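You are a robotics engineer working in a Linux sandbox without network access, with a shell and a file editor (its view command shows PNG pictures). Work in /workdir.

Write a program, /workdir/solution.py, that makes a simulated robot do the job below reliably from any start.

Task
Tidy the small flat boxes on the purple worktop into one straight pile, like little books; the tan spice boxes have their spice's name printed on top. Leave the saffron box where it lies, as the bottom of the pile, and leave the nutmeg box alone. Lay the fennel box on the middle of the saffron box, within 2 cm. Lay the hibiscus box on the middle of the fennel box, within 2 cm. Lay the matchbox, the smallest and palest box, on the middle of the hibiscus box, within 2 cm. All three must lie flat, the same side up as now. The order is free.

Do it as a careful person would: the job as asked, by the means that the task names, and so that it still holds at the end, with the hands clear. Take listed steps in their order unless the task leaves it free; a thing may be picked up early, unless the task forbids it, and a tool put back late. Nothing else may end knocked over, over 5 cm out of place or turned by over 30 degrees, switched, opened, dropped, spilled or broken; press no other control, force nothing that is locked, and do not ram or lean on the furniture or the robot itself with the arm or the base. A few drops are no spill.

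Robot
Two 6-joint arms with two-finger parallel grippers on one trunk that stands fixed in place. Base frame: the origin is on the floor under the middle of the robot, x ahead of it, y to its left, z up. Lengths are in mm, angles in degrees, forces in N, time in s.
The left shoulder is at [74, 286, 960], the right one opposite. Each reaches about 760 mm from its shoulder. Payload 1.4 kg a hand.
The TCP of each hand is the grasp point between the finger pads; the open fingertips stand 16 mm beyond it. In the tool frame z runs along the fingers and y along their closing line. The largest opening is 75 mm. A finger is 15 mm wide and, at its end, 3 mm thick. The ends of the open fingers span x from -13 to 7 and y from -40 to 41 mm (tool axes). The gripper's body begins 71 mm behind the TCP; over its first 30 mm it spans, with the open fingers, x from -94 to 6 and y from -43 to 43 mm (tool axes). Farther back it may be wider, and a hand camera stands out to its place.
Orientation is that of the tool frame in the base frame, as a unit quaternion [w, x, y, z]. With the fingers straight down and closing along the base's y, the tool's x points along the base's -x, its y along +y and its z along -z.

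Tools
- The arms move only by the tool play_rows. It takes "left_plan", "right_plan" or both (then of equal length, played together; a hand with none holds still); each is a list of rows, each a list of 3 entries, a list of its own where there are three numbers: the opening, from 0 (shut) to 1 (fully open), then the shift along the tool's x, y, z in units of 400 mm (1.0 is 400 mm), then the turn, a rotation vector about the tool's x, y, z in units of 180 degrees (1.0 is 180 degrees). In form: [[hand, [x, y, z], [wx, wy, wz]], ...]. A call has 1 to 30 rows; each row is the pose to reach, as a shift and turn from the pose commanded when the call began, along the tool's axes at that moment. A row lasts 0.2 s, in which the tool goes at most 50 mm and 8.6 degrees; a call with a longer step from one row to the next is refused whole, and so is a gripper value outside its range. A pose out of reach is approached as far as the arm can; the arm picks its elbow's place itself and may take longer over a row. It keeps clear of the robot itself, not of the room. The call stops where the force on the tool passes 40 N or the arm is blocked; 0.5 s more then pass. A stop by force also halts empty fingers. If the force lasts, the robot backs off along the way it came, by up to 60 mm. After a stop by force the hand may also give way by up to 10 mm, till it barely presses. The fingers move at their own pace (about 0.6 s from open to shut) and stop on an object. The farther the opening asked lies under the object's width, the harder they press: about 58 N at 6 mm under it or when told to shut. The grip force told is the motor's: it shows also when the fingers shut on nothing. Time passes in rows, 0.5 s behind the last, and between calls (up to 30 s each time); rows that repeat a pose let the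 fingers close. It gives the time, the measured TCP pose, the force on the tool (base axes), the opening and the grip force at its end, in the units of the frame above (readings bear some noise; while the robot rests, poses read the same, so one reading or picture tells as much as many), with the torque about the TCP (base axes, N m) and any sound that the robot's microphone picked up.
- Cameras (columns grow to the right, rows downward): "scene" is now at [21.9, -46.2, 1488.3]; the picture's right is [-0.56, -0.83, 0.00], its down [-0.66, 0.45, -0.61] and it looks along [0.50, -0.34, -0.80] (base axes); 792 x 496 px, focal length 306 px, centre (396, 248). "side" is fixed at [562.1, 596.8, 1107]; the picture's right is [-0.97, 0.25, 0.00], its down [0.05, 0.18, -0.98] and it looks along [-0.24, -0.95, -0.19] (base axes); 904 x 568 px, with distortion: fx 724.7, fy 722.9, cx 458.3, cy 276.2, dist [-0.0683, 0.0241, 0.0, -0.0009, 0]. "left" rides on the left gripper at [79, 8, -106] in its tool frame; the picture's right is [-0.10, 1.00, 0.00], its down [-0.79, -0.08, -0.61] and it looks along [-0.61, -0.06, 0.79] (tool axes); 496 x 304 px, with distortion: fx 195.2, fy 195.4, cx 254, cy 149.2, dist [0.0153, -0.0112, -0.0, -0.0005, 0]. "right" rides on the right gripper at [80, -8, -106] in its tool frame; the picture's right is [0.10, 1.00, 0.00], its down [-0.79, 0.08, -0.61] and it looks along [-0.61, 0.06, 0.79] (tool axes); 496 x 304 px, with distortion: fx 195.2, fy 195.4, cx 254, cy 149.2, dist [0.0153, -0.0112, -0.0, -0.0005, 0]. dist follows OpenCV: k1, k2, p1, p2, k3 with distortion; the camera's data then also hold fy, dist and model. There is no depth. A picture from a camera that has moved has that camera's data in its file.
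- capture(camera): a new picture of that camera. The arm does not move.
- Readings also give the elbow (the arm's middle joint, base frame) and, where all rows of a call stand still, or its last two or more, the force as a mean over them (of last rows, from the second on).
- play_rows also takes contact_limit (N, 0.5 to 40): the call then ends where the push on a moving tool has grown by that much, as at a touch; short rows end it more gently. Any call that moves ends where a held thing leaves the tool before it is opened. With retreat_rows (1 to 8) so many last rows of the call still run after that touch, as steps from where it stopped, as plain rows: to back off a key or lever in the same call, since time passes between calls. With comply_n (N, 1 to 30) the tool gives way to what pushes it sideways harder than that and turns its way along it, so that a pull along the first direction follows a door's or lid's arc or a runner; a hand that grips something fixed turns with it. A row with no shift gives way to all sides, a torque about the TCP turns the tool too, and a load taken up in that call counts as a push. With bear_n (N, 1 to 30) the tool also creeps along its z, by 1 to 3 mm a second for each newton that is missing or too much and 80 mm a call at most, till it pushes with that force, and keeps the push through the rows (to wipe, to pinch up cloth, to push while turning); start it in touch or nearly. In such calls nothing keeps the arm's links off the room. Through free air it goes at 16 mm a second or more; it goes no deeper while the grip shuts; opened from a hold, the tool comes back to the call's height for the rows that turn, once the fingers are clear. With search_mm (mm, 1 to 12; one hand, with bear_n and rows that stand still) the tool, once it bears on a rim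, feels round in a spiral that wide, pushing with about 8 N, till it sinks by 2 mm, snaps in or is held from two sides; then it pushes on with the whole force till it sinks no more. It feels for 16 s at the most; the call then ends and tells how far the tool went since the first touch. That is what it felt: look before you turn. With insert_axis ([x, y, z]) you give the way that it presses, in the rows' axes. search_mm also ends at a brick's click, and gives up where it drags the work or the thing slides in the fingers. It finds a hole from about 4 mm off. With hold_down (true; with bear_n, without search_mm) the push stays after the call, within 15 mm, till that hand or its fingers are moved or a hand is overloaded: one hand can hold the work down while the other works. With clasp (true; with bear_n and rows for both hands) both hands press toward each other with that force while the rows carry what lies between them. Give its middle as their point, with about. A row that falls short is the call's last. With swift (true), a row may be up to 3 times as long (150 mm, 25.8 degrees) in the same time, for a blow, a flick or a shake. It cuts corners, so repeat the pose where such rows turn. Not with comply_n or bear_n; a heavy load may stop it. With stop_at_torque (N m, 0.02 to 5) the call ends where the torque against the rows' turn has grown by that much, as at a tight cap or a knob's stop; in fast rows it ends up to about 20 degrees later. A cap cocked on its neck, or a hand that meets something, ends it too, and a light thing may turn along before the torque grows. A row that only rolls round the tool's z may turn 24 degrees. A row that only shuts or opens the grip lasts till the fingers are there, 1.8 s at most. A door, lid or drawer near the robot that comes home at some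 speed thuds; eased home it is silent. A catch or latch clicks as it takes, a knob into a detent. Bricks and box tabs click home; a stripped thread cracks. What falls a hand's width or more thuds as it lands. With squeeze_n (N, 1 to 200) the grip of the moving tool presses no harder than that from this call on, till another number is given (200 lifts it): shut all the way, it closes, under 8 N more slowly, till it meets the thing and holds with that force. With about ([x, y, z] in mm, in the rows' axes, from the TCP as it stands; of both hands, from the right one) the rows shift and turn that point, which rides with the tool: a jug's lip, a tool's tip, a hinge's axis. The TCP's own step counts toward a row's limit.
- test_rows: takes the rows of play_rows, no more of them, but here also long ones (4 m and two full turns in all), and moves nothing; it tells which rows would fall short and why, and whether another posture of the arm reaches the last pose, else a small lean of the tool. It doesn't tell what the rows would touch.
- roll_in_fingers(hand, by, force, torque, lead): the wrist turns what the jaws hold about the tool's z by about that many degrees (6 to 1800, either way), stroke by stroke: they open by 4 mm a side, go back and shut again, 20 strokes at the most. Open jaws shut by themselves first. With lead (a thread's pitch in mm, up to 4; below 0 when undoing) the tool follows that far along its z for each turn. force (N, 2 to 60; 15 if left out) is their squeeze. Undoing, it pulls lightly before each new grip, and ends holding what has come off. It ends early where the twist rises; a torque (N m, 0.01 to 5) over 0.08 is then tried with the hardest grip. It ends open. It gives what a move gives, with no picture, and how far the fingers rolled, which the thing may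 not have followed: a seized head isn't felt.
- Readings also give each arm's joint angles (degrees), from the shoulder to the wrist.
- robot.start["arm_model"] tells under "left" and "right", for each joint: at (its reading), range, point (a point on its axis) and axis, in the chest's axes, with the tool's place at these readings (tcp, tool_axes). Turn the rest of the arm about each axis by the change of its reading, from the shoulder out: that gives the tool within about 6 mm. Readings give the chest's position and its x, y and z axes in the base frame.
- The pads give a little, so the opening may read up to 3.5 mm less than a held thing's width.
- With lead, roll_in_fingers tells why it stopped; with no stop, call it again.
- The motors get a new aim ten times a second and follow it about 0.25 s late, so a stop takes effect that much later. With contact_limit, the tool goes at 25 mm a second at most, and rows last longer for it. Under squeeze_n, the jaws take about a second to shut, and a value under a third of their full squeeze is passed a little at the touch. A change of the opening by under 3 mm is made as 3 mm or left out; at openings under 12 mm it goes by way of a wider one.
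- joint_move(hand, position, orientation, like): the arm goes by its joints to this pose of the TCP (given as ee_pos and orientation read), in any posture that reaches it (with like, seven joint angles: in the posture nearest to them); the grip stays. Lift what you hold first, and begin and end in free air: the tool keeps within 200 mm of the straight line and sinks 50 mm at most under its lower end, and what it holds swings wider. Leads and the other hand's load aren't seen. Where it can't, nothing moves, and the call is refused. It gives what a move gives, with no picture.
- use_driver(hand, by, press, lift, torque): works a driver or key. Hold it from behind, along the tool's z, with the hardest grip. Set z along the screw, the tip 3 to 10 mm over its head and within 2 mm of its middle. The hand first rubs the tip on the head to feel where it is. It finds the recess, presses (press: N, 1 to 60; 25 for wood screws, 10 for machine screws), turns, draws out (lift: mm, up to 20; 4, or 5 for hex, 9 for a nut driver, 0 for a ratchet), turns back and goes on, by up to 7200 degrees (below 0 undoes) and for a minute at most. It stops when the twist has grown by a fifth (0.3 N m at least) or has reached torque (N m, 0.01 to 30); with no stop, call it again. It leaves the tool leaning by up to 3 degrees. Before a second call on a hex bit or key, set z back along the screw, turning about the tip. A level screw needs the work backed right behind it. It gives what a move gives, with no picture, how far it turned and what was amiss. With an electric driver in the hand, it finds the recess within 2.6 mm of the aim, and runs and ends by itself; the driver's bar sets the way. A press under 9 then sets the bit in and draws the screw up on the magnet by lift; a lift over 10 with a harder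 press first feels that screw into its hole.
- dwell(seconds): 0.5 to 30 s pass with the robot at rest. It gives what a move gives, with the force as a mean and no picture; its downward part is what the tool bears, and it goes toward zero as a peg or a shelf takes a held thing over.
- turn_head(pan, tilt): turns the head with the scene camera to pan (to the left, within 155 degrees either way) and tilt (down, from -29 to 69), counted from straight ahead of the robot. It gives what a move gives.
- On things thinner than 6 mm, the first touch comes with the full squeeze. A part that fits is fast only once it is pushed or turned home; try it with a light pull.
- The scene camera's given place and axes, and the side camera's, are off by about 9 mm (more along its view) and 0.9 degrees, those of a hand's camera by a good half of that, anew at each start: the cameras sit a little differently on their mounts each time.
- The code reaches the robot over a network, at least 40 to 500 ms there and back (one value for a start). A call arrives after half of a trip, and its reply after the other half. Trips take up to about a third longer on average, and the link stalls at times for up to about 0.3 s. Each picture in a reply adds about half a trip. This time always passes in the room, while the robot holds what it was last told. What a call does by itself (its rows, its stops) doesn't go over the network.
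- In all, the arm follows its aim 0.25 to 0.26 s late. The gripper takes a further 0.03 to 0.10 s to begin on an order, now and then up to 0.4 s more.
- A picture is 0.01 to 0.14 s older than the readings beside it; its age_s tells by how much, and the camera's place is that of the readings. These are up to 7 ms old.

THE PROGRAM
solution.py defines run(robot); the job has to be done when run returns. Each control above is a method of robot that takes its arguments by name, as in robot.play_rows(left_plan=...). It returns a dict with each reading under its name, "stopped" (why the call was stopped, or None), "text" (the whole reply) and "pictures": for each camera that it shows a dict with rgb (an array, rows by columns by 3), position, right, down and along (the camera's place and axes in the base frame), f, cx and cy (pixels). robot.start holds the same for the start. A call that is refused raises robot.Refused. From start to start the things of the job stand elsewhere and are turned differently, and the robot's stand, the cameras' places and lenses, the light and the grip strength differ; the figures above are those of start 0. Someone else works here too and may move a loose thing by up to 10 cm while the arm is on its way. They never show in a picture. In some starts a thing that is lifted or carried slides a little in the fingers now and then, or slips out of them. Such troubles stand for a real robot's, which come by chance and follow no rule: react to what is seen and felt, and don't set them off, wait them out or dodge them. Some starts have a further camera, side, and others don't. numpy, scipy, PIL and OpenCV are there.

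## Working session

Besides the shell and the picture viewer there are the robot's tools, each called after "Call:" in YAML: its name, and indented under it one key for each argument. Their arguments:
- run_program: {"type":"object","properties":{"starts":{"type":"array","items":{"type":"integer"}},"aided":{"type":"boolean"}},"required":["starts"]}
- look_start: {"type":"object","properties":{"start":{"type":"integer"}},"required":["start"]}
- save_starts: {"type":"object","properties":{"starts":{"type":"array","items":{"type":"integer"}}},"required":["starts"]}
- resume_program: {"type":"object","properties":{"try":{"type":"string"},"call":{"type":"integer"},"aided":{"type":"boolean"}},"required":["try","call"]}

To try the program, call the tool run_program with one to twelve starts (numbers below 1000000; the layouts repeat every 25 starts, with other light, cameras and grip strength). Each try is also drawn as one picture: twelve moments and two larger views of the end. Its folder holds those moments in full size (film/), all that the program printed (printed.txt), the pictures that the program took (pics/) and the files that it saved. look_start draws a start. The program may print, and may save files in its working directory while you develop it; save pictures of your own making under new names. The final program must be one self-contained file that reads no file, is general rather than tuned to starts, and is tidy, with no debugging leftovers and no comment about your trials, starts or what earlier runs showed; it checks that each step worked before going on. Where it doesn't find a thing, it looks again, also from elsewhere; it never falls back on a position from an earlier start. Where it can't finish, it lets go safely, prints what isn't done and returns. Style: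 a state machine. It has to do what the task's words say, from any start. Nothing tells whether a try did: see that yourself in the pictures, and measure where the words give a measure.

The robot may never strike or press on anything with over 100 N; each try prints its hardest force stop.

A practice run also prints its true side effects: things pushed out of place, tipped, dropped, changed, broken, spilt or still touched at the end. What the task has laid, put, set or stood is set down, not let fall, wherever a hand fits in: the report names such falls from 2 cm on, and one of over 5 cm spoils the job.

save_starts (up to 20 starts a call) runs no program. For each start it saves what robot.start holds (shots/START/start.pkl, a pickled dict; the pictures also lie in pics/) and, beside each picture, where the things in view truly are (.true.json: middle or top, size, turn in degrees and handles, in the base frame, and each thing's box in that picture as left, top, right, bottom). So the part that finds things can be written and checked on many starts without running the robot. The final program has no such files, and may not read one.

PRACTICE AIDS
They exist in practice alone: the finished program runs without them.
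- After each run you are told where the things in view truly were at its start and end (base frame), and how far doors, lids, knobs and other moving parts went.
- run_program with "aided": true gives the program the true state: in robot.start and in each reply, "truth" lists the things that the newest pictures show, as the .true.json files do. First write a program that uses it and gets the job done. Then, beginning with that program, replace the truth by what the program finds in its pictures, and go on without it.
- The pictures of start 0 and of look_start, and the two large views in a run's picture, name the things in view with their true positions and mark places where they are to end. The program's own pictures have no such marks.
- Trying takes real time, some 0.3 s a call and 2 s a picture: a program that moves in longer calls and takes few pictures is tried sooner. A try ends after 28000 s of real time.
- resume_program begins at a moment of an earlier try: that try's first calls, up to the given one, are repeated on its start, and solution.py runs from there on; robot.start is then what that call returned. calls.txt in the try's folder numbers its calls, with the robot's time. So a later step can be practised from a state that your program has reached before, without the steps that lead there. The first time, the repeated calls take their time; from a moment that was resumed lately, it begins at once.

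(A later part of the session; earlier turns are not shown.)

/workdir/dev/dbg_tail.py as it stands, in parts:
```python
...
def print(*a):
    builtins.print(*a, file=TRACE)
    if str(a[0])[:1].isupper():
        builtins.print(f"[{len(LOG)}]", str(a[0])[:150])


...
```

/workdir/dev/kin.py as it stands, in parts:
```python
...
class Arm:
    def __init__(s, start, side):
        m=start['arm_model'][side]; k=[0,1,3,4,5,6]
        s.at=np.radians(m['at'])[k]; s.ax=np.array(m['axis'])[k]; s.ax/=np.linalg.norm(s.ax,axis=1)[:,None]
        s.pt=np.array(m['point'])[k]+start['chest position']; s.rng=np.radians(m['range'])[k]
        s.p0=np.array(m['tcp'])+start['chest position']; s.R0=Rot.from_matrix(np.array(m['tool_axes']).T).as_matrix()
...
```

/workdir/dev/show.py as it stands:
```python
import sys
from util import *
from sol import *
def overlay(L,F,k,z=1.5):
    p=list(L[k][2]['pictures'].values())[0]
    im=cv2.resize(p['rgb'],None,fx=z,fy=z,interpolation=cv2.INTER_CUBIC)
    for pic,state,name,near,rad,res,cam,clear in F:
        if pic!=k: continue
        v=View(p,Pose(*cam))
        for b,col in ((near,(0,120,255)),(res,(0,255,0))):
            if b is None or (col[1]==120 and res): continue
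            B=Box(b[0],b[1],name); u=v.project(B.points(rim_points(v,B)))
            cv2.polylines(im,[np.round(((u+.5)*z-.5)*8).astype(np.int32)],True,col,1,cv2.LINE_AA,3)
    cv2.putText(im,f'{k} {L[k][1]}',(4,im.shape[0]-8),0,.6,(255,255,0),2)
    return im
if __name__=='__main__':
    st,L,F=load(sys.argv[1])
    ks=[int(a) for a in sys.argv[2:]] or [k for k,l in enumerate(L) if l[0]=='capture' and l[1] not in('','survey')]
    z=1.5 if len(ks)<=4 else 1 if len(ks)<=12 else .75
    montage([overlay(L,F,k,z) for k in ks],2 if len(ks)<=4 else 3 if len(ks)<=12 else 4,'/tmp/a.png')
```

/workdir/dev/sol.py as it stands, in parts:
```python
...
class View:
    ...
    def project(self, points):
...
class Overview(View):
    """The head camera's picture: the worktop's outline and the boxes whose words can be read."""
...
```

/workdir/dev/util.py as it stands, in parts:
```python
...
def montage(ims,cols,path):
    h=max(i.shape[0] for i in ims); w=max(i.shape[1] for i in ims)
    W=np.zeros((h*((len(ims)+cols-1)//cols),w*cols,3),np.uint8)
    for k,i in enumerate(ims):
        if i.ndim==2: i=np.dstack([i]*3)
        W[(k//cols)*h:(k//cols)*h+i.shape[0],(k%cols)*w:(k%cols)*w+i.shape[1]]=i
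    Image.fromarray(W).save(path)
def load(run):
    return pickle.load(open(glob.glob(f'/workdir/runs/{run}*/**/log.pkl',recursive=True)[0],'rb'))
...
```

```bash
cd /workdir; grep -n "" runs/013_start27/trace.txt | sed -n 400,520p | cut -c1-240
```

```text
400:   matchbox [461.  298.3 832. ] 157.4 0.95
401:   nutmeg box [592.1 217.8 833. ] -89.3 0.94
402:   saffron box [542.2 117.3 833. ] -34.4 False
403:== choose t=356.7
404:  overhang 3.5 offset [ 0.  -2.5] true [-3. -3.] support moved [ 0.2 -0. ]
405:The hibiscus box lies 3 mm from the middle of the fennel box.
406:  PLAN matchbox left cost 4.4 w 36.0 pick [452.5 301.8 845.2] [-22.6  35.    0. ] in box [ 9.2  0.  13.2] [180.  35.   0.] -> hibiscus box [535.9 109.1 880. ] 146
407:== approach t=356.7
408:    234 t364 l n14 hand [451.4 304.9 905.3] [-22.4  35.5   0.7] lag [1.4 2.7 4.5] [ 0.1 -0.2  0.3] m [ 21.7 190.4] w 74.9 F [0.2, 0.4, 2.0] 
409:      find matc pic 234 score 0.91 rim 1.00 in tool [24.9  4.5 58.6] vs expected [-2.1 -7.5 11. ] yaw -0.4 tilt 2.4
410:      corr [ -2.2  -6.1 -10.4] [-0.2  5.5  0.5] hand [449.  298.7 894.7] [-21.8  33.3  -0.3] mount [ 5.  -2.9 -3.7]
411:  PLAN matchbox left cost 2.6 w 36.0 pick [452.5 301.8 845.2] [-22.6  35.    0. ] in box [ 9.2  0.  13.2] [180.  35.   0.] -> hibiscus box [535.9 109.1 880. ] 146
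412:== grip t=364.2
413:    236 t370 l n 1 hand [449.1 297.8 892.5] [-22.3  33.5  -0.2] lag [1.3 1.7 2.1] [ 0.2 -0.4  0. ] m [144.9 190.4] w 50.8 F [-1.1, 0.1, 0.9] 
414:    237 t371 l n 2 hand [452.8 299.6 880.8] [-22.6  34.7  -0. ] lag [ 1.5 -0.6  2.7] [ 0.3 -0.1  0. ] m [149.8 188.9] w 50.8 F [-1.4, -2.2, 1.5] 
415:    238 t372 l n 4 hand [452.6 302.4 864.2] [-22.5  35.3  -0. ] lag [1.6 0.  3.7] [ 0.2 -0.3  0.2] m [156.  188.3] w 50.8 F [-0.8, -0.1, 1.7] 
416:      find matc pic 238 score 0.88 rim 1.00 in tool [11.   1.6 30.6] vs expected [ 1.1 -2.4  0.3] yaw 0.1 tilt 0.1
417:      corr [ -2.1  -8.8 -10.7] [-0.1  5.5  0.4] hand [452.3 300.1 863.4] [-22.5  35.3   0.1] mount [ 5.  -2.9 -3.7]
418:    240 t374 l n 4 hand [453.8 301.7 845.6] [-22.9  35.    0.1] lag [2.4 0.3 3.5] [ 0.2 -0.4  0. ] m [164.9 187.5] w 50.8 F [-0.3, 0.4, 2.0] 
419:      find matc pic 240 score 0.84 rim 1.00 in tool [ 0.4 -0.4 16.2] vs expected [-0.4 -0.1 -0.3] yaw -0.0 tilt 0.1
420:      corr [ -2.6  -8.8 -10.4] [-0.1  5.6  0.4] hand [452.9 302.1 845.5] [-22.6  34.9   0. ] mount [ 5.  -2.9 -3.7]
421:    242 t376 l n 1 hand [453.1 301.2 845.7] [-22.8  34.9   0.1] lag [ 2.2 -0.2  3.3] [ 0.2 -0.4  0. ] m [171.2 187.5] w 35.6 F [0.2, -1.2, 2.0] 
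422:== lift t=376.3
423:    243 t378 l n 3 hand [449.  301.2 865.6] [-22.6  33.7  -0.6] lag [-1.9 -0.2 -6.8] [0.1 1.  0.3] m [156.8 187.5] w 35.6 F [0.9, -0.8, -3.0] 
424:    244 t379 l n 3 hand [451.8 301.  875.2] [-23.1  34.7  -0.2] lag [-3.2 -0.4 -7.3] [-0.1  1.2 -0.1] m [156.1 187.2] w 35.6 F [4.4, -0.1, -1.4] 
425:      find matc pic 244 score 0.75 rim 0.86 in tool [-0.9 -0.2 17.1] vs expected [-2.2  0.5  0.2] yaw 0.2 tilt 0.6
426:== carry t=378.9
427:    246 t384 l n19 hand [488.4  47.6 923.6] [-35.1  35.4   0.4] lag [-2.3  1.8  0.3] [-0.1  0.1 -0.4] m [113.5 187.2] w 35.0 F [-5.0, 3.4, -0.5] 
428:== aim t=384.1
429:      find matc pic 246 score 0.86 rim 1.00 in tool [ 2.7 -0.2 20.3] vs expected [ 1.2  0.1 -4.7] yaw -0.4 tilt 2.0
430:      find hibi pic 246 score 0.97 rim 0.69 in tool [30.2 55.6 51.6] vs expected [-0.6 21.7 -0.9] yaw 0.1 tilt 3.5
431:      corr [  8.    6.2 -12.7] [3.2 4.5 0.5] hand [498.3  63.1 920.9] [-35.2  34.4   3.7] mount [ 5.  -2.9 -3.7]
432:      corr [  8.    6.2 -12.7] [3.2 4.5 0.5] hand [498.3  63.1 920.9] [-35.2  34.4   3.7] mount [ 5.  -2.9 -3.7]
433:    248 t387 l n 4 hand [528.5 113.4 920. ] [-33.9  35.9   0.5] lag [-2.3  0.9 -0.1] [0.3 0.2 0.2] m [113.8 214.8] w 35.0 F [-6.3, 2.2, -1.9] 
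434:== set_down t=386.6
435:      find matc pic 248 score 0.86 rim 1.00 in tool [ 2.6 -0.2 20.5] vs expected [-0.1  0.  -0.1] yaw 0.1 tilt 0.2
436:    250 t388 l n 2 hand [530.  113.2 916.2] [-34.6  36.9   0.2] lag [-0.2 -0.3  3.2] [ 0.  -0.2  0.2] m [118.2 213.6] w 35.0 F [1.7, -1.1, 2.2] 
437:    251 t389 l n 2 hand [528.3 114.8 909.6] [-34.8  36.6   0.2] lag [ 0.4 -0.5  4.7] [-0.1 -0.4 -0.1] m [122.9 213.5] w 35.0 F [-5.6, 0.5, 1.1] 
438:    252 t390 l n 2 hand [528.4 114.7 900.3] [-34.8  36.6   0.2] lag [ 1.  -0.7  5.4] [-0.1 -0.4 -0.1] m [127.3 213.5] w 35.0 F [0.0, -0.1, 1.6] 
439:    253 t391 l n 1 hand [528.3 114.6 897.8] [-34.7  36.7   0.2] lag [ 1.4 -0.9  6.9] [-0.2 -0.5  0. ] m [131.6 213.5] w 35.0 F [0.4, -0.6, 2.6] 
440:    254 t392 l n 1 hand [529.7 114.3 897.3] [-34.7  37.3   0.4] lag [ 3.2 -1.4 10.4] [-0.4 -1.1  0. ] m [133.6 213.5] w 35.0 F [2.2, -0.2, 3.9] 
441:    255 t393 l n 1 hand [531.3 113.7 897. ] [-34.7  37.9   0.5] lag [ 6.2 -2.5 14.1] [-0.7 -1.6 -0. ] m [136.5 213.5] w 35.0 F [2.4, -1.3, 5.2] 
442:    256 t394 l n 4 hand [532.  113.3 898.3] [-34.7  38.4   0.7] lag [ 0.7 -0.4  0.3] [-0.  -0.5  0.1] m [131.8 213.5] w 35.0 F [-1.3, 0.0, 0.4] 
443:== release t=394.2
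444:    257 t395 l n 1 hand [532.  113.1 898.3] [-34.7  38.4   0.7] lag [ 0.7 -0.6  0.3] [-0.  -0.5  0.1] m [131.8 213.6] w 51.2 F [-1.9, 0.7, -0.6] 
445:    258 t397 l n 5 hand [530.6 114.3 932.9] [-34.7  37.1   0.3] lag [ -0.7   0.6 -10.1] [0.4 0.8 0.1] m [111.4 213.6] w 51.2 F [-0.2, -1.0, -3.2] 
446:    259 t398 l n 3 hand [530.7 112.8 942.6] [-34.9  38.    0.5] lag [ -2.    0.3 -10.8] [ 0.4  1.2 -0.1] m [110.3 213.6] w 51.2 F [1.2, -0.7, -1.0] 
447:    260 t399 l n 1 hand [530.9 112.6 943.5] [-34.9  38.1   0.5] lag [-1.8  0.1 -9.9] [ 0.4  1.1 -0.1] m [110.3 213.6] w 74.9 F [-0.1, 1.2, -2.8] 
448:== survey t=399.1
449:    261 t404 l n19 hand [ 254.7  441.7 1008.3] [29.7  1.  -0.8] lag [ 2.9  1.8 -1.6] [ 0.2 -0.2 -0.4] m [ 11.4 213.7] w 74.9 F [2.7, 1.3, 1.5] 
450:   fennel box [535.9 111.6 849. ] -34.8 False
451:   hibiscus box [535.9 109.1 865. ] 145.6 False
452:   matchbox [535.5 103.7 880. ] 145.6 0.93
453:   nutmeg box [592.  217.8 833. ] -89.4 0.94
454:   saffron box [542.3 117.2 833. ] -34.4 False
455:== choose t=404.7
456:  overhang 3.4 offset [ 0.  -4.9] true [-1. -4.] support moved [-0.4 -0.5]
457:The matchbox lies 5 mm from the middle of the hibiscus box.
458:The matchbox is laid anew.
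459:  PLAN matchbox left cost 9.2 w 53.0 pick [533.  100.4 895.6] [-127.4  -15.     0. ] in box [ 0.2  4.1 15.6] [ 87. -15.   0.] -> SPOT [460.   0. 832.] 120
460:== approach t=404.7
461:    264 t412 l n16 hand [439.9 342.2 980.7] [-48.1  -4.9   1.2] lag [ 8.3  0.7 -0.4] [-0.3 -2.7  0.5] m [  5.7 138.9] w 74.9 F [-6.0, 1.3, -3.5] 
462:    265 t416 l n16 hand [538.6  92.5 956.9] [-126.7  -14.6    3.7] lag [ 8.6 -6.2  4.7] [-2.4 -2.9  0.3] m [ 4.5 48.3] w 74.9 F [-2.8, 2.2, -1.4] 
463:      find matc pic 265 score 0.94 rim 0.99 in tool [-13.8 -12.9  82. ] vs expected [-1.8 -0.8 -6.8] yaw -1.0 tilt 6.3
464:      corr [-1.9  2.5 -6.7] [ 5.9 -1.1  1.6] hand [529.   89.3 962.7] [-126.2  -20.3    6.7] mount [ 4.5 -2.8 -3. ]
465:  PLAN matchbox left cost 7.9 w 53.0 pick [531.2  98.5 895.7] [-130.4  -25.     0. ] in box [ 0.7  6.7 15.7] [ 84. -25.   0.] -> SPOT [430. 180. 832.] 0
466:== grip t=415.9
467:    267 t420 l n 1 hand [528.5  89.5 958.7] [-126.5  -20.2    6. ] lag [ 8.4 -5.5  0.5] [-2.  -2.4  0.1] m [ 9.4 48.3] w 68.0 F [-10.6, 8.0, -6.0] 
468:    268 t421 l n 3 hand [524.9 102.  935.3] [-129.9  -24.6   -1.6] lag [ 2.2 -2.   5.1] [-1.2 -0.9  0.4] m [11.2 39.5] w 68.0 F [0.6, 0.0, 1.3] 
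469:    269 t423 l n 5 hand [527.  101.1 902. ] [-130.6  -24.6   -2.5] lag [-2.   0.6 -6.6] [ 0.2  1.2 -0. ] m [17.9 38.7] w 68.0 F [4.4, -3.4, 0.9] 
470:      find matc pic 269 NONE r=15
471:GRIP: the matchbox is no longer where it was
472:== recover t=422.6
473:    271 t424 l n 1 hand [526.9 101.2 902. ] [-130.6  -24.6   -2.5] lag [-2.1  0.7 -6.6] [ 0.2  1.2 -0. ] m [26.1 38.7] w 68.0 F [2.7, -1.4, -0.6] 
474:    272 t426 l n 4 hand [531.4  99.  944.6] [-130.9  -25.1   -0. ] lag [ 2.4 -1.5  2.9] [-1.1 -1.  -0.1] m [13.7 38.7] w 68.0 F [-8.7, 7.7, -3.7] 
475:    273 t427 l n 1 hand [531.7  98.7 944.9] [-130.9  -25.2    0. ] lag [ 2.7 -1.8  3.2] [-1.1 -1.1 -0.1] m [13.7 38.7] w 74.9 F [-3.0, 3.4, -1.1] 
476:== survey t=426.6
477:    274 t430 l n16 hand [434.3 344.5 966.5] [-51.4 -10.    5.5] lag [16.6 -0.5 -6.1] [ 0.2 -2.9 -0.7] m [ 4.5 39.7] w 74.9 F [2.4, -0.3, -1.4] 
478:    275 t434 l n16 hand [248.3 443.3 995.3] [29.7 -0.9  1.7] lag [ 1.   1.5 -1.5] [-0.1  0.4 -0.5] m [  4.4 134.3] w 74.9 F [1.0, 0.1, -0.9] 
479:   fennel box [535.5 111.1 849. ] -34.8 False
480:   hibiscus box [535.5 108.6 865. ] 145.6 False
481:   matchbox [535.5 103.7 880. ] 145.6 False
482:   nutmeg box [592.1 217.8 833. ] -89.4 0.94
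483:   saffron box [541.9 116.8 833. ] -34.4 False
484:== choose t=443.1
485:== search t=443.1
486:    284 t449 l n19 hand [538.9 102.4 950.4] [-23.7  19.2   1.6] lag [ 35.2 -11.6  -6.1] [-2.6 -7.4 -0.1] m [  4.2 218.6] w 74.9 F [-6.8, 2.7, -7.4] 
487:      find matc pic 284 score 0.92 rim 0.99 in tool [ 5.4 -1.7 52.9] vs expected [13.9 -5.6 17.6] yaw -34.2 tilt 7.5
488:== choose t=448.7
489:  overhang 2.5 offset [ 12.8 -11.4] true [-1. -4.] support moved [1.1 0.8]
490:The matchbox lies 17 mm from the middle of the hibiscus box.
491:The matchbox is laid anew.
492:  PLAN matchbox left cost 7.3 w 36.0 pick [541.8 103.2 895.2] [-34.2  35.    0. ] in box [ 9.2  0.  15.2] [180.  35.   0.] -> SPOT [490.   0. 832.] 0
493:== approach t=448.7
494:    286 t454 l n 4 hand [506.1 114.1 946.9] [-33.1  25.5  -2.1] lag [ -0.9   0.1 -10.4] [ 1.1  1.8 -0. ] m [ 12.8 214.1] w 74.9 F [10.7, -3.5, 2.0] 
495:      find matc pic 286 score 0.94 rim 1.00 in tool [44.1  8.4 85.3] vs expected [ 50.5   6.9 -33.6] yaw 1.2 tilt 5.6
496:  PLAN matchbox left cost 16.2 w 36.0 pick [482.5 132.1 862.9] [-27.3  32.    4.7] in box [25.   1.  15.2] [-174.   35.    0.] -> SPOT [430. 180. 832.] 0
497:== grip t=453.8
498:    288 t459 l n 1 hand [505.9 113.3 950.3] [-33.3  26.7  -2.1] lag [-1.1 -0.7 -7. ] [ 0.5  0.8 -0. ] m [ 63.1 214.1] w 51.2 F [4.6, -1.2, 0.7] 
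499:    289 t461 l n 6 hand [484.  133.3 900.2] [-27.6  32.    4.3] lag [ 0.4  0.5 -4.7] [ 0.1  1.  -0.4] m [ 68.4 214.7] w 51.2 F [8.3, -1.2, -0.6] 
500:    290 t463 l n 4 hand [483.7 132.4 888.8] [-27.4  33.2   4.9] lag [1.7 0.8 3.2] [-0.2 -0.2 -0.4] m [131.5 222.9] w 51.2 F [0.9, -0.2, 1.6] 
501:      find matc pic 290 NONE r=15
502:GRIP: the matchbox is no longer where it was
503:== recover t=462.6
504:    292 t464 l n 1 hand [483.6 132.4 888.8] [-27.4  33.2   4.9] lag [1.6 0.8 3.2] [-0.2 -0.2 -0.4] m [138.8 223.6] w 51.2 F [0.8, 1.5, 0.4] 
505:    293 t466 l n 5 hand [481.8 132.9 923.2] [-27.5  32.2   4.8] lag [-0.2  1.3 -8.6] [ 0.1  0.8 -0.5] m [119.1 223.6] w 51.2 F [4.9, -0.7, -2.0] 
506:    294 t467 l n 3 hand [483.  132.5 935.3] [-27.3  32.7   4.7] lag [-0.8  1.4 -8.3] [ 0.2  1.3 -0.4] m [117.1 223.6] w 51.2 F [-0.5, 0.1, -2.7] 
507:    295 t468 l n 1 hand [483.3 132.8 936.2] [-27.3  32.9   4.8] lag [-0.5  1.7 -7.4] [ 0.2  1.1 -0.4] m [117.1 223.7] w 74.9 F [2.7, -0.2, -0.5] 
508:== survey t=468.3
509:    296 t472 l n17 hand [ 254.1  439.5 1005.9] [29.8  1.  -0.7] lag [ 3.6  1.2 -1.5] [ 0.1 -0.1 -0.5] m [  8.3 217.9] w 74.9 F [1.8, 0.8, 0.2] 
510:   fennel box [536.7 111.9 849. ] -34.8 False
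511:   hibiscus box [536.7 109.4 865. ] 145.6 False
512:   matchbox [503.8 120.8 846.4] 147.0 False
513:   nutmeg box [592.  217.8 833. ] -88.6 0.95
514:   saffron box [543.1 117.6 833. ] -34.4 False
515:== choose t=481.5
516:== search t=481.5
517:    305 t487 l n17 hand [516.8 115.7 959.2] [-23.1  15.5   0.8] lag [ 35.6 -11.    2.7] [-3.1 -8.4  0. ] m [  4.3 218. ] w 74.9 F [-11.7, 4.3, -7.2] 
518:      find matc pic 305 score 0.93 rim 1.00 in tool [-8.5 -2.1 78.5] vs expected [ 39.5 -17.3   5.8] yaw -33.7 tilt 6.1
519:== choose t=486.7
520:  overhang 5.0 offset [ 6.3 -6.9] true [-1. -4.] support moved [0.3 0.9]
```

```bash
cd /workdir/dev; cat util.py | head -40; cat > t_y.py <<'E'
import sys
from util import *
st,L,F=load(sys.argv[1])
np.set_printoptions(precision=1,suppress=True,linewidth=200)
print([ (j['range']) for j in st['arm_model']['left']['joints']] if 'joints' in st['arm_model']['left'] else st['arm_model']['left'].keys())
for k in map(int,sys.argv[2:]):
    r=L[k-1][2]
    print(k,L[k-1][0],r.get('left_joint angles'),r.get('left_contact_force'),r.get('left_wrist_torque'), r['text'][:200].replace('\n',' '))
E
python3 t_y.py 013_start27 261 264 265 267 268 269 272 274 275 284 286 305
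```

```text
import numpy as np, cv2, pickle, glob
from PIL import Image
def montage(ims,cols,path):
    h=max(i.shape[0] for i in ims); w=max(i.shape[1] for i in ims)
    W=np.zeros((h*((len(ims)+cols-1)//cols),w*cols,3),np.uint8)
    for k,i in enumerate(ims):
        if i.ndim==2: i=np.dstack([i]*3)
        W[(k//cols)*h:(k//cols)*h+i.shape[0],(k%cols)*w:(k%cols)*w+i.shape[1]]=i
    Image.fromarray(W).save(path)
def load(run):
    return pickle.load(open(glob.glob(f'/workdir/runs/{run}*/**/log.pkl',recursive=True)[0],'rb'))
def proj(p,X):
    X=np.asarray(X,float)-p['position']; c=np.stack([X@p['right'],X@p['down'],X@p['along']],-1)
    x,y=c[...,0]/c[...,2],c[...,1]/c[...,2]
    if 'dist' in p:
        k1,k2,p1,p2,k3=p['dist']; r2=x*x+y*y; g=1+r2*(k1+r2*(k2+r2*k3))
        x,y=x*g+2*p1*x*y+p2*(r2+2*x*x),y*g+p1*(r2+2*y*y)+2*p2*x*y
    return np.stack([p['f']*x+p['cx'],p.get('fy',p['f'])*y+p['cy']],-1)
def corners(t,z):
    a=np.radians(t['yaw']); u=np.array([np.cos(a),np.sin(a),0]); v=np.array([-np.sin(a),np.cos(a),0])
    c=np.array([*t['centre'][:2],z])
    return np.array([c+u*i*t['size'][0]/2+v*j*t['size'][1]/2 for i,j in((1,1),(1,-1),(-1,-1),(-1,1))])
dict_keys(['at', 'range', 'point', 'axis', 'slides', 'tcp', 'tool_axes'])
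261 play_rows [-38.8, -1.1, 0.0, 96.1, 82.8, 83.7, -9.4] [2.7, 1.3, 1.5] [0.02, -0.02, -0.02] clock: 403.6 left_ee_pos: [246.7, 435.5, 1021.0] left_orientation: [0.041, -0.252, 0.966, -0.042] left_contact_force: [2.7, 1.3, 1.5] left_wrist_torque: [0.02, -0.02, -0.02] left_grip_width: 74.9 left
264 play_rows [0.0, 27.8, 0.0, 66.7, 83.4, 91.2, -48.5] [-6.0, 1.3, -3.5] [-0.08, -0.27, 0.05] clock: 412.0 left_ee_pos: [431.9, 336.0, 993.4] left_orientation: [0.012, 0.41, 0.912, 0.017] left_contact_force: [-6.0, 1.3, -3.5] left_wrist_torque: [-0.08, -0.27, 0.05] left_grip_width: 74.9 left_g
265 play_rows [33.7, 50.4, 0.0, 39.2, 80.2, 104.1, -93.5] [-2.8, 2.2, -1.4] [-0.27, -0.3, 0.02] clock: 415.9 left_ee_pos: [530.6, 86.3, 969.6] left_orientation: [0.015, 0.881, 0.449, 0.15] left_contact_force: [-2.8, 2.2, -1.4] left_wrist_torque: [-0.27, -0.3, 0.02] left_grip_width: 74.9 left_gri
267 play_rows [33.6, 50.7, 0.0, 39.6, 80.2, 104.1, -93.8] [-10.6, 8.0, -6.0] [-0.29, -0.37, 0.05] clock: 419.7 left_ee_pos: [530.4, 87.0, 965.4] left_orientation: [0.01, 0.882, 0.447, 0.148] left_contact_force: [-10.6, 8.0, -6.0] left_mean force: [-2.96, 2.59, -2.01] left_wrist_torque: [-0.29, -0.
268 play_rows [34.1, 52.2, 0.0, 43.3, 80.6, 109.0, -97.8] [0.6, 0.0, 1.3] [-0.09, -0.02, 0.07] clock: 421.0 left_ee_pos: [526.8, 99.5, 942.0] left_orientation: [-0.058, 0.898, 0.407, 0.158] left_contact_force: [0.6, 0.0, 1.3] left_wrist_torque: [-0.09, -0.02, 0.07] left_grip_width: 68.0 left_gr
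269 play_rows [34.1, 52.4, 0.0, 50.5, 73.6, 109.2, -98.7] [4.4, -3.4, 0.9] [-0.04, 0.05, 0.01] clock: 422.6 left_ee_pos: [528.9, 98.6, 908.7] left_orientation: [-0.064, 0.901, 0.399, 0.156] left_contact_force: [4.4, -3.4, 0.9] left_wrist_torque: [-0.04, 0.05, 0.01] left_grip_width: 68.0 left_gr
272 play_rows [34.0, 52.2, 0.0, 41.5, 80.4, 109.3, -98.8] [-8.7, 7.7, -3.7] [-0.13, -0.1, 0.01] clock: 425.5 left_ee_pos: [533.3, 96.5, 951.3] left_orientation: [-0.046, 0.899, 0.402, 0.169] left_contact_force: [-8.7, 7.7, -3.7] left_wrist_torque: [-0.13, -0.1, 0.01] left_grip_width: 68.0 left_g
274 play_rows [0.8, 32.4, 0.0, 67.3, 83.2, 95.4, -51.8] [2.4, -0.3, -1.4] [0.02, -0.44, -0.03] clock: 430.5 left_ee_pos: [434.3, 344.5, 966.5] left_orientation: [-0.043, 0.443, 0.895, 0.031] left_contact_force: [2.4, -0.3, -1.4] left_wrist_torque: [0.02, -0.44, -0.03] left_grip_width: 74.9 left
275 play_rows [-37.0, 6.5, 0.0, 95.4, 83.4, 87.9, -9.1] [1.0, 0.1, -0.9] [0.05, -0.02, -0.07] clock: 434.3 left_ee_pos: [248.3, 443.3, 995.3] left_orientation: [-0.034, -0.242, 0.969, -0.035] left_contact_force: [1.0, 0.1, -0.9] left_wrist_torque: [0.05, -0.02, -0.07] left_grip_width: 74.9 lef
284 play_rows [20.8, 55.4, 0.0, 29.8, 74.6, 84.4, -2.7] [-6.8, 2.7, -7.4] [-0.4, -1.07, -0.04] clock: 448.7 left_ee_pos: [538.9, 102.4, 950.4] left_orientation: [0.166, 0.209, 0.961, -0.075] left_contact_force: [-6.8, 2.7, -7.4] left_wrist_torque: [-0.4, -1.07, -0.04] left_grip_width: 74.9 left
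286 play_rows [18.8, 33.8, 0.0, 69.8, 51.0, 75.9, -10.9] [10.7, -3.5, 2.0] [0.07, 0.07, 0.07] clock: 453.8 left_ee_pos: [506.1, 114.1, 946.9] left_orientation: [0.21, 0.275, 0.929, -0.134] left_contact_force: [10.7, -3.5, 2.0] left_wrist_torque: [0.07, 0.07, 0.07] left_grip_width: 74.9 left_gr
305 play_rows [20.2, 51.3, 0.0, 34.9, 77.3, 83.9, -3.0] [-11.7, 4.3, -7.2] [-0.41, -1.03, -0.04] clock: 486.7 left_ee_pos: [516.8, 115.7, 959.2] left_orientation: [0.134, 0.205, 0.967, -0.074] left_contact_force: [-11.7, 4.3, -7.2] left_wrist_torque: [-0.41, -1.03, -0.04] left_grip_width: 74.9 le
```

```bash
cd /workdir/dev; python3 show.py 013_start27 265 269 284 286
```

```text
(no output)
```

View /tmp/a.png

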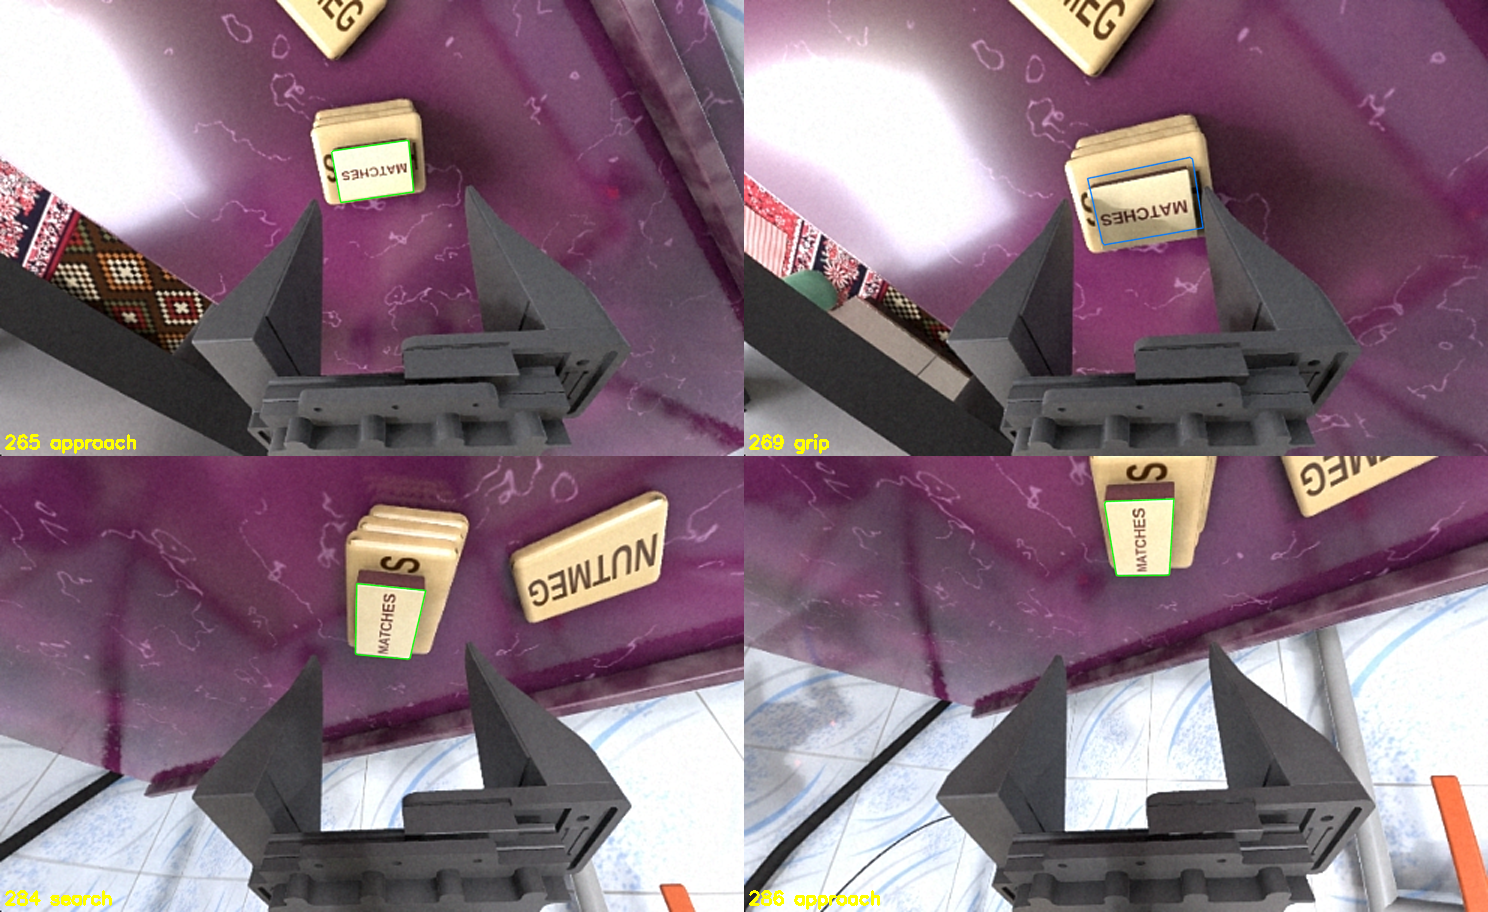

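```bash
cd /workdir/dev; python3 -c "
from util import *
st,L,F=load('013_start27')
print(st['arm_model']['left']['range'])
for k,l in enumerate(L):
    if l[0]=='capture' and 275<k<285: print(k,l[3])
"; ls /workdir/runs/013_start27 /workdir/runs/013_start27/film
```

```text
[[-148.0, 173.0], [-88.0, 118.0], [0.0, 0.0], [2.0, 175.0], [-88.0, 88.0], [2.0, 178.0], [-118.0, 118.0]]
276 {'camera': 'scene'}
278 {'camera': 'scene'}
280 {'camera': 'scene'}
282 {'camera': 'scene'}
284 {'camera': 'left'}
/workdir/runs/013_start27:
calls.txt
film
film.png
log.pkl
pics
printed.txt
solution.py
trace.txt

/workdir/runs/013_start27/film:
00_0s.png
01_36s.png
02_72s.png
03_109s.png
04_155s.png
05_212s.png
06_257s.png
07_333s.png
08_427s.png
09_443s.png
10_476s.png
11_487s.png
```

View /workdir/runs/013_start27/film/11_487s.png

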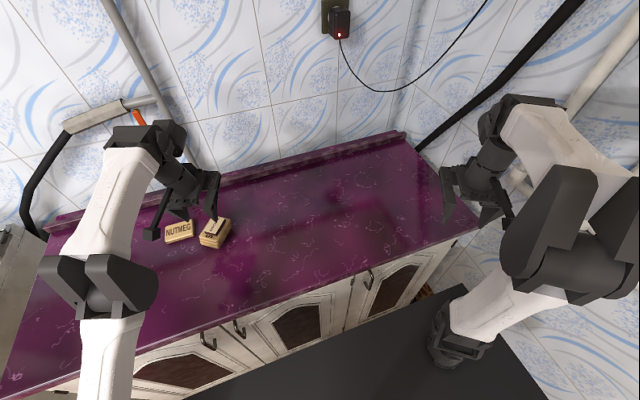

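View /workdir/runs/013_start27/film.png

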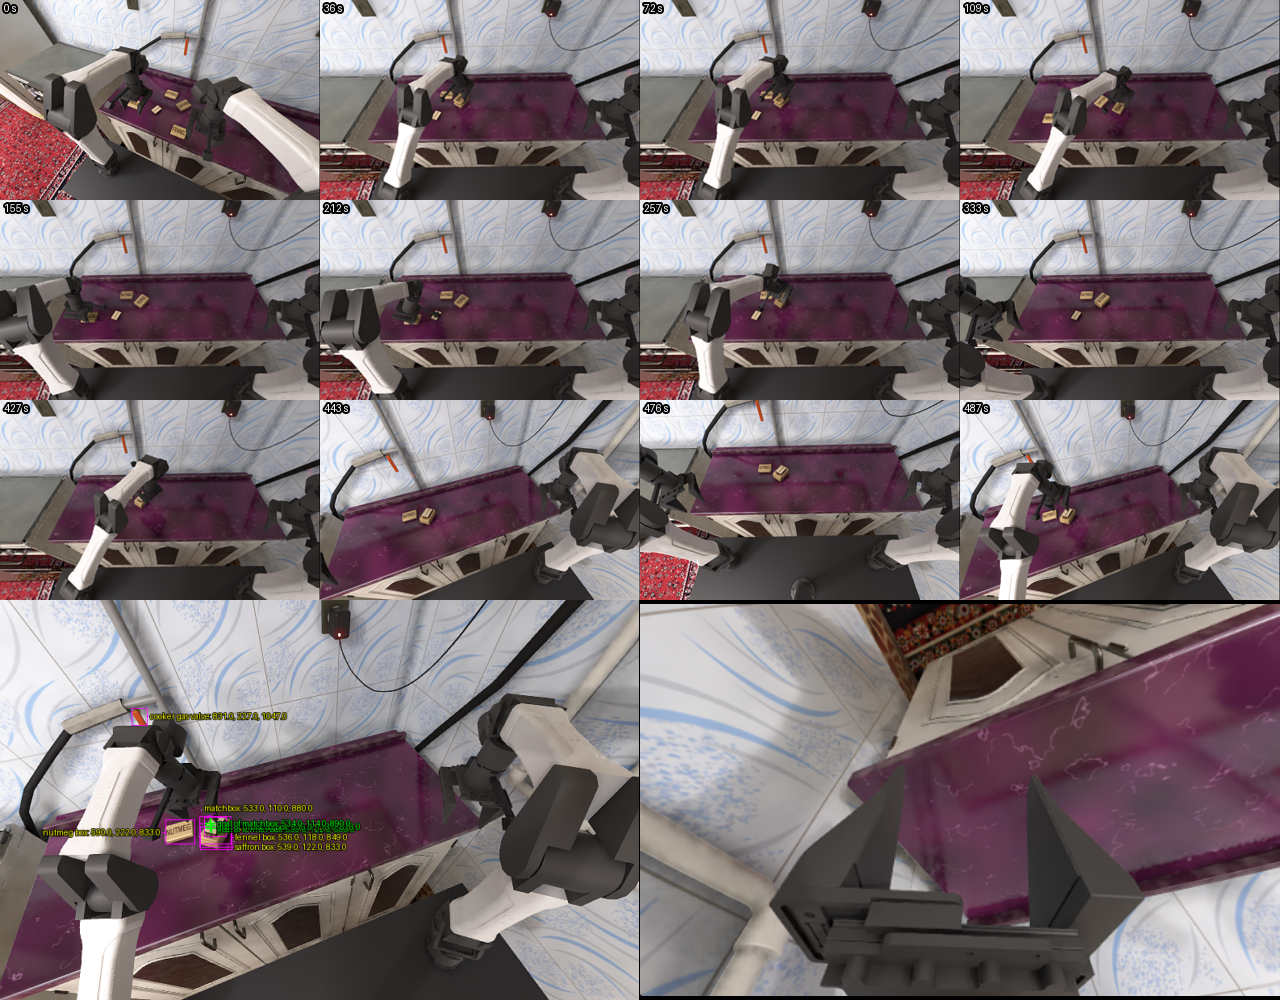

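```bash
cd /workdir/dev; cat t_err.py; python3 t_err.py 013_start27 | tail -22
```

```text
import sys
from util import *
from sol import *
np.set_printoptions(precision=1,suppress=True,linewidth=200)
for run in sys.argv[1:]:
    st,L,F=load(run)
    truth={t['name']:t for t in st['truth'] if 'size' in t}
    J={s:[np.array(st[s+'_joint angles'])] for s in SIDES}; R={}; Fo={}
    last={s:np.zeros(7) for s in SIDES}
    for k,l in enumerate(L):
        for t in l[2].get('truth',[]) or []:
            if 'size' in t: truth[t['name']]=t
        for s in SIDES:
            if s+'_joint angles' in l[2]:
                j=np.array(l[2][s+'_joint angles']); d=j-J[s][-1]; J[s].append(j)
                last[s]=np.where(np.abs(d)>0.15,d,last[s])
                w,x,y,z=l[2][s+'_orientation']; R[s]=Pose(np.array(l[2][s+'_ee_pos']),Rotation.from_quat([x,y,z,w]).as_matrix()); Fo[s]=np.array(l[2][s+'_contact_force'])
        if l[0]!='capture' or l[3]['camera']=='scene': continue
        s=l[3]['camera']; done=False
        for pic,state,name,near,rad,res,cam,clear in F:
            if pic!=k or not res or name not in truth or done: continue
            t=truth[name]
            if state in('lift','aim','set_down') and rad==25: continue
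            B=Pose(np.array(t['centre']),turn('z',t['yaw'])); S=Pose(res[0],upright(res[1]))
            H=B@S.inverse
            if angle_between(H.axes,R[s].axes)>90: H=B@Pose(np.zeros(3),turn('z',180))@S.inverse
            M=R[s]@S
            base=ARM_BASE*[1,SIDES[s],1]; Q=turn('z',bearing(R[s].position-base))
            print(run[4:],k,s[0],f'{state:8}',name[:4],'err rad/tan/z',(H.position-R[s].position)@Q,'rot',rotation_vector(H.axes@R[s].axes.T)@Q,'last',last[s][[0,1,3,4,5,6]],'Ftan %.1f'%(Fo[s]@Q[:,1]),'j',J[s][-1][[0,5,6]].round())
            done=True
        if k>400: break
start27 127 l approach hibi err rad/tan/z [-0.4  1.  -4.7] rot [-0.1  6.   0.4] last [ 37.1  12.8   8.7 -25.9  37.   97.9] Ftan 0.3 j [ -1. 122.  89.]
start27 131 l grip     hibi err rad/tan/z [-0.4 -0.3 -4.4] rot [0.2 5.8 0.4] last [37.1  1.5  1.7 -3.4  4.4 97.9] Ftan 0.9 j [ -1. 126.  88.]
start27 133 l grip     hibi err rad/tan/z [-0.4 -1.1 -4.8] rot [0.3 5.8 0.4] last [-0.6  1.5  1.7  0.3  4.4 -0.6] Ftan 0.6 j [ -1. 126.  88.]
start27 135 l grip     hibi err rad/tan/z [-0.2 -1.3 -4.4] rot [0.4 5.6 0.3] last [-0.6  2.   1.6 -3.6  4.4 -0.6] Ftan -1.1 j [ -1. 126.  88.]
start27 137 l grip     hibi err rad/tan/z [-0.2 -1.2 -4.3] rot [0.3 5.7 0.4] last [-0.6  2.   0.3 -0.2 -0.2 -0.6] Ftan -0.9 j [ -2. 126.  88.]
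start27 143 l aim      fenn err rad/tan/z [ -3.8  13.8 -13.6] rot [0.5 5.7 0.2] last [ 34.1   7.3 -12.3 -30.1 -32.8 -91.8] Ftan 0.1 j [33. 93. -4.]
start27 162 l approach hibi err rad/tan/z [ -2.1   9.7 -13. ] rot [0.6 5.6 0.6] last [ 59.7  25.4  -8.2 -55.3  -2.4  -0.4] Ftan -0.3 j [ 21.  81. -11.]
start27 166 l grip     hibi err rad/tan/z [ -0.9   7.1 -13.2] rot [0.5 5.2 0.7] last [-0.3  0.6  3.5 -3.8 -0.2 -1.7] Ftan -0.1 j [ 20.  80. -13.]
start27 168 l grip     hibi err rad/tan/z [ -2.1   7.3 -12.7] rot [0.5 5.2 0.3] last [-0.3  1.9  1.4 -2.1 -0.2 -1.7] Ftan -0.1 j [ 20.  80. -13.]
start27 191 l approach hibi err rad/tan/z [ -5.2  16.  -12.9] rot [ 1.2  6.  -0.4] last [ 78.3  32.8 -13.7 -51.7  26.4  41.9] Ftan -0.6 j [ 40. 110.  32.]
start27 195 l grip     hibi err rad/tan/z [ -5.5  16.6 -12.7] rot [ 1.2  5.9 -0.3] last [ 0.2  0.8  2.3 -3.2  0.3  2.9] Ftan 1.4 j [ 40. 111.  34.]
start27 197 l grip     hibi err rad/tan/z [ -5.7  16.3 -12.1] rot [ 1.3  5.7 -0.5] last [ 0.2  2.3  1.1 -2.5  0.3  2.9] Ftan 0.5 j [ 40. 111.  34.]
start27 203 l aim      fenn err rad/tan/z [ -4.4  12.6 -14.3] rot [ 0.3  5.7 -0.8] last [ -6.2 -10.6  11.5  -8.  -21.8 -33.7] Ftan -0.5 j [34. 89.  0.]
start27 221 l approach matc err rad/tan/z [-2.4  0.7 -1.1] rot [-0.4  3.  -1.5] last [ 34.7  26.2  -5.4 -19.2  -5.8  73.9] Ftan -0.3 j [-4. 78. 65.]
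start27 234 l approach matc err rad/tan/z [ -0.4  -0.2 -10.6] rot [-0.1  5.5 -0.7] last [ 32.1   6.8  21.7 -61.9 -12.3 -16.1] Ftan 0.4 j [ -4.  75. -23.]
start27 238 l grip     matc err rad/tan/z [ -0.5  -2.5 -11.2] rot [ 0.1  5.4 -0.9] last [-0.6  1.6  2.8 -4.8 -0.5 -0.2] Ftan -0.1 j [ -6.  74. -24.]
start27 240 l grip     matc err rad/tan/z [ -1.   -2.5 -10.8] rot [ 0.1  5.6 -0.8] last [-0.3  2.7  1.4 -3.8 -0.2 -0.5] Ftan 0.4 j [ -6.  74. -24.]
start27 246 l aim      hibi err rad/tan/z [ -4.9  12.9 -13.1] rot [ 0.6  5.5 -1.1] last [ 35.7  15.  -30.8  12.4  16.1  17.9] Ftan 0.5 j [30. 89. -7.]
start27 265 l approach matc err rad/tan/z [-8.1  6.8 -6.9] rot [6.  1.2 0.1] last [ 33.7  22.6 -27.5  -3.2  12.9 -45. ] Ftan 0.8 j [ 34. 104. -94.]
start27 284 l search   matc err rad/tan/z [-15.   10.  -17.9] rot [ 1.2  7.2 -0.6] last [ 57.9  49.  -65.6  -8.8  -3.5   6.4] Ftan -0.1 j [21. 84. -3.]
start27 286 l approach matc err rad/tan/z [25.5  9.7 29.4] rot [ 0.8 -0.6 -1. ] last [ -2.  -21.6  40.  -23.6  -8.5  -8.2] Ftan 0.9 j [ 19.  76. -11.]
start27 305 l search   matc err rad/tan/z [-6.4  9.2 -4.2] rot [ 1.6  5.2 -1.1] last [ 57.6  45.6 -58.6  -7.2  -1.3   6.2] Ftan -0.4 j [20. 84. -3.]
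```

```bash
cd /workdir/dev; cat > t_z.py <<'E'
import sys
from util import *
import sol
from sol import *
np.set_printoptions(precision=1,suppress=True,linewidth=200)
st,L,F=load(sys.argv[1])
ims=[]
fb=sol.fit_box
def fit(view,box,*a,**k):
    b=fb(view,box,*a,**k)
    if b.name=='matchbox' and b.score>0.5: print('    ',b.position,round(float(b.yaw)),'score %.2f rim %.2f'%(b.score,b.rim))
    return b
sol.fit_box=fit
for k in map(int,sys.argv[2:]):
    p=L[k][2]['pictures']['scene']; print(k)
    o=Overview(p); print({n:(round(b.score,2),round(b.rim,2)) for n,b in o.boxes.items()})
    u,v=o.project(np.array([535,110,870.])).astype(int)
    ims.append(cv2.resize(p['rgb'][v-30:v+30,u-40:u+40],None,fx=5,fy=5,interpolation=cv2.INTER_CUBIC))
montage(ims,3,'/tmp/a.png')
E
python3 t_z.py 013_start27 262 276 278 280 282 297
```

```text
262
     [572.8 113.4 832. ] 145 score 0.88 rim 0.57
     [535.5 103.7 880. ] 146 score 0.93 rim 0.89
     [572.5 112.7 832. ] -34 score 0.79 rim 0.56
     [536.6 102.9 880. ] -34 score 0.91 rim 0.71
{'nutmeg box': (np.float64(0.94), np.float64(1.0)), 'matchbox': (np.float64(0.93), np.float64(0.89))}
276
     [572.5 113.4 832. ] 145 score 0.86 rim 0.56
     [535.4 103.7 880. ] 146 score 0.93 rim 0.76
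     [571.7 113.2 832. ] -35 score 0.79 rim 0.53
     [536.5 102.9 880. ] -34 score 0.92 rim 0.64
{'nutmeg box': (np.float64(0.94), np.float64(1.0))}
278
     [562.3 195.9 880. ] 92 score 0.62 rim 0.57
     [578.3 117.4 832. ] 145 score 0.90 rim 0.51
     [539.  107.1 880. ] 146 score 0.94 rim 0.65
     [581.5 114.7 832. ] -34 score 0.89 rim 0.31
     [540.3 106.2 880. ] -34 score 0.95 rim 0.55
{'nutmeg box': (np.float64(0.94), np.float64(0.99))}
280
     [569.8 193.6 880. ] 92 score 0.61 rim 0.57
     [580.1 109.  832. ] 145 score 0.86 rim 0.68
     [542.7 101.9 880. ] 146 score 0.93 rim 0.82
     [581.8 107.4 832. ] -35 score 0.88 rim 0.50
     [544.2 101.1 880. ] -34 score 0.96 rim 0.72
{'nutmeg box': (np.float64(0.93), np.float64(0.96))}
282
     [565.  116.8 832. ] 145 score 0.90 rim 0.51
     [527.3 105.6 880. ] 145 score 0.94 rim 0.59
     [565.7 115.6 832. ] -35 score 0.86 rim 0.35
     [528.9 105.4 880. ] -34 score 0.92 rim 0.59
{'nutmeg box': (np.float64(0.96), np.float64(0.96))}
297
     [572.2 113.1 832. ] 144 score 0.73 rim 0.54
     [537.7 105.6 880. ] 145 score 0.78 rim 0.66
     [571.9 113.  832. ] -35 score 0.75 rim 0.54
     [536.2 102.3 880. ] -35 score 0.84 rim 0.57
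{'nutmeg box': (np.float64(0.95), np.float64(1.0))}
```

View /tmp/a.png

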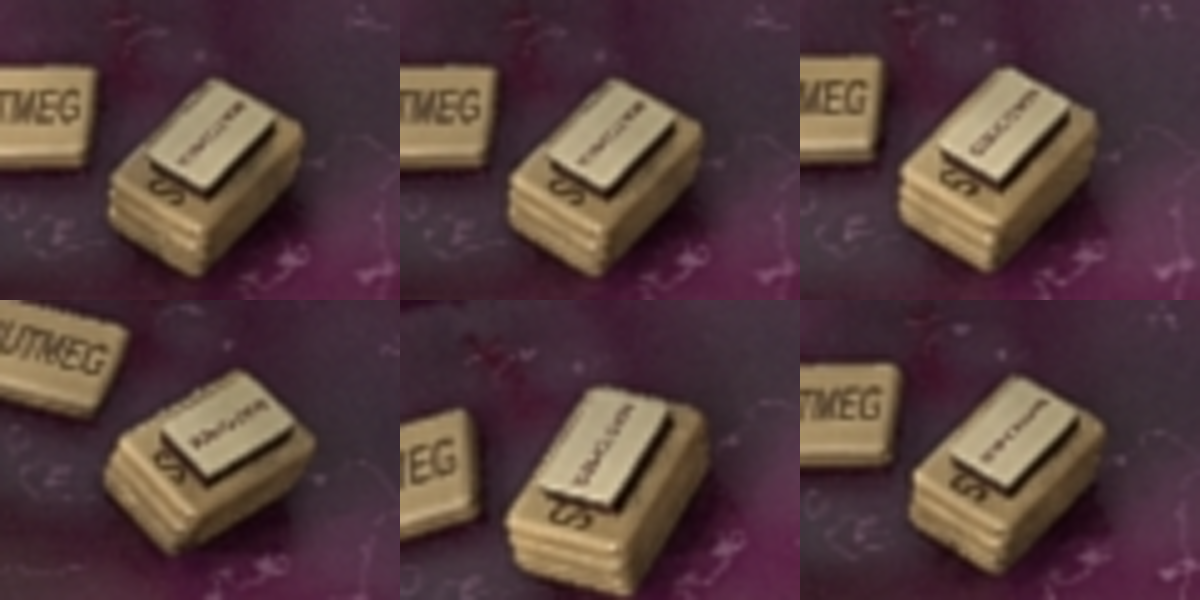

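```bash
cd /workdir/dev; cat head_make.py head_exp.py head_ev.py
```

```text
import sys,glob,os,pickle,json
from util import *
from t_head import heads
cases=[]
for d in sorted(glob.glob('../runs/0*')):
    run=os.path.basename(d)
    try:
        for k,p,truth in heads(run):
            if truth: cases.append((run,k,p,truth))
    except Exception as e: print(run,e)
pickle.dump(cases,open('heads.pkl','wb')); print(len(cases))
import sys,pickle,os,time
from util import *
from sol import *
cv2.setNumThreads(1)
cases=pickle.load(open('heads.pkl','rb'))
part=int(sys.argv[1])
out=[]
class O(Overview):
    def candidates(self): return []
for run,k,p,truth in cases[part::2]:
    o=O(p); roughs=[]
    count, labels, stats, _ = cv2.connectedComponentsWithStats(o.patches)
    for label in range(1, count):
        if 80 < stats[label, cv2.CC_STAT_AREA] < 8000:
            points = o.on_plane(np.argwhere(labels == label)[:, ::-1], WORKTOP_Z + LAYER)
            near = flat_box(PILE[0], points.mean(axis=0), 0, 0)
            radius = np.linalg.norm(points - near.position, axis=1).max() - 25
            roughs+=search_boxes(o, NAMES, near, np.clip(radius, 12, 120))
    res={}
    for w in (1,0.2,0.05,0.01):
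        C=[]
        for r in roughs:
            for level in {0, NAMES.index(r.name) % len(PILE)}:
                b=fit_box(o,o.at_level(r,level),0.05,0.05,blurs=(0.8,0.4,0.0),rim_weight=w)
                C.append((b.name,level,b.score,b.rim,[o.at_level(b,l).position for l in range(4)],b.yaw))
        res[w]=C
    out.append((run,k,truth,res))
pickle.dump(out,open(f'head_exp{part}.pkl','wb'))
import pickle,numpy as np
np.set_printoptions(precision=2,suppress=True,linewidth=200)
D=pickle.load(open('head_exp0.pkl','rb'))+pickle.load(open('head_exp1.pkl','rb'))
for w in D[0][3]:
  for a in (0,0.1,0.25):
    R=[];free=[]
    for run,k,truth,res in D:
        used=set()
        for n,t in truth.items():
            if t['tilt']>3 or 'box' not in n: continue
            if any(np.linalg.norm(np.subtract(o['centre'],t['centre'])[:2])<60 and o['centre'][2]>t['centre'][2]+5 for o in truth.values()): continue
            lv=min(int((t['centre'][2]-825)//16),3)
            C=[(i,c) for i,c in enumerate(res[w]) if np.linalg.norm(c[4][lv][:2]-t['centre'][:2])<35]
            used|={i for i,c in C}
            good=max([c[2]+a*c[3] for i,c in C if c[0]==n],default=0); bad=max([c[2]+a*c[3] for i,c in C if c[0]!=n and (c[0]!='matchbox' or c[3]>.85)],default=0)
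            R.append((good,bad,run,k,n))
        free.append(max([c[2]+a*c[3] for i,c in enumerate(res[w]) if i not in used and (c[0]!='matchbox' or c[3]>.85)],default=0))
    g=np.array([r[:2] for r in R]); m=g[:,0]-g[:,1]
    print(w,a,len(g),'good',np.percentile(g[:,0],[0,1,2,5,20,50]),'margin',np.percentile(m,[0,1,2,5,20,50]),'bad',np.percentile(g[:,1],[50,95,100]),'free',np.sort(free)[-4:])
    if a==0.1: print('     ',[(r[2],r[3],r[4][:4],round(float(r[0]),2),round(float(r[1]),2)) for r in sorted(R,key=lambda r:r[0]-r[1])[:6]])
```

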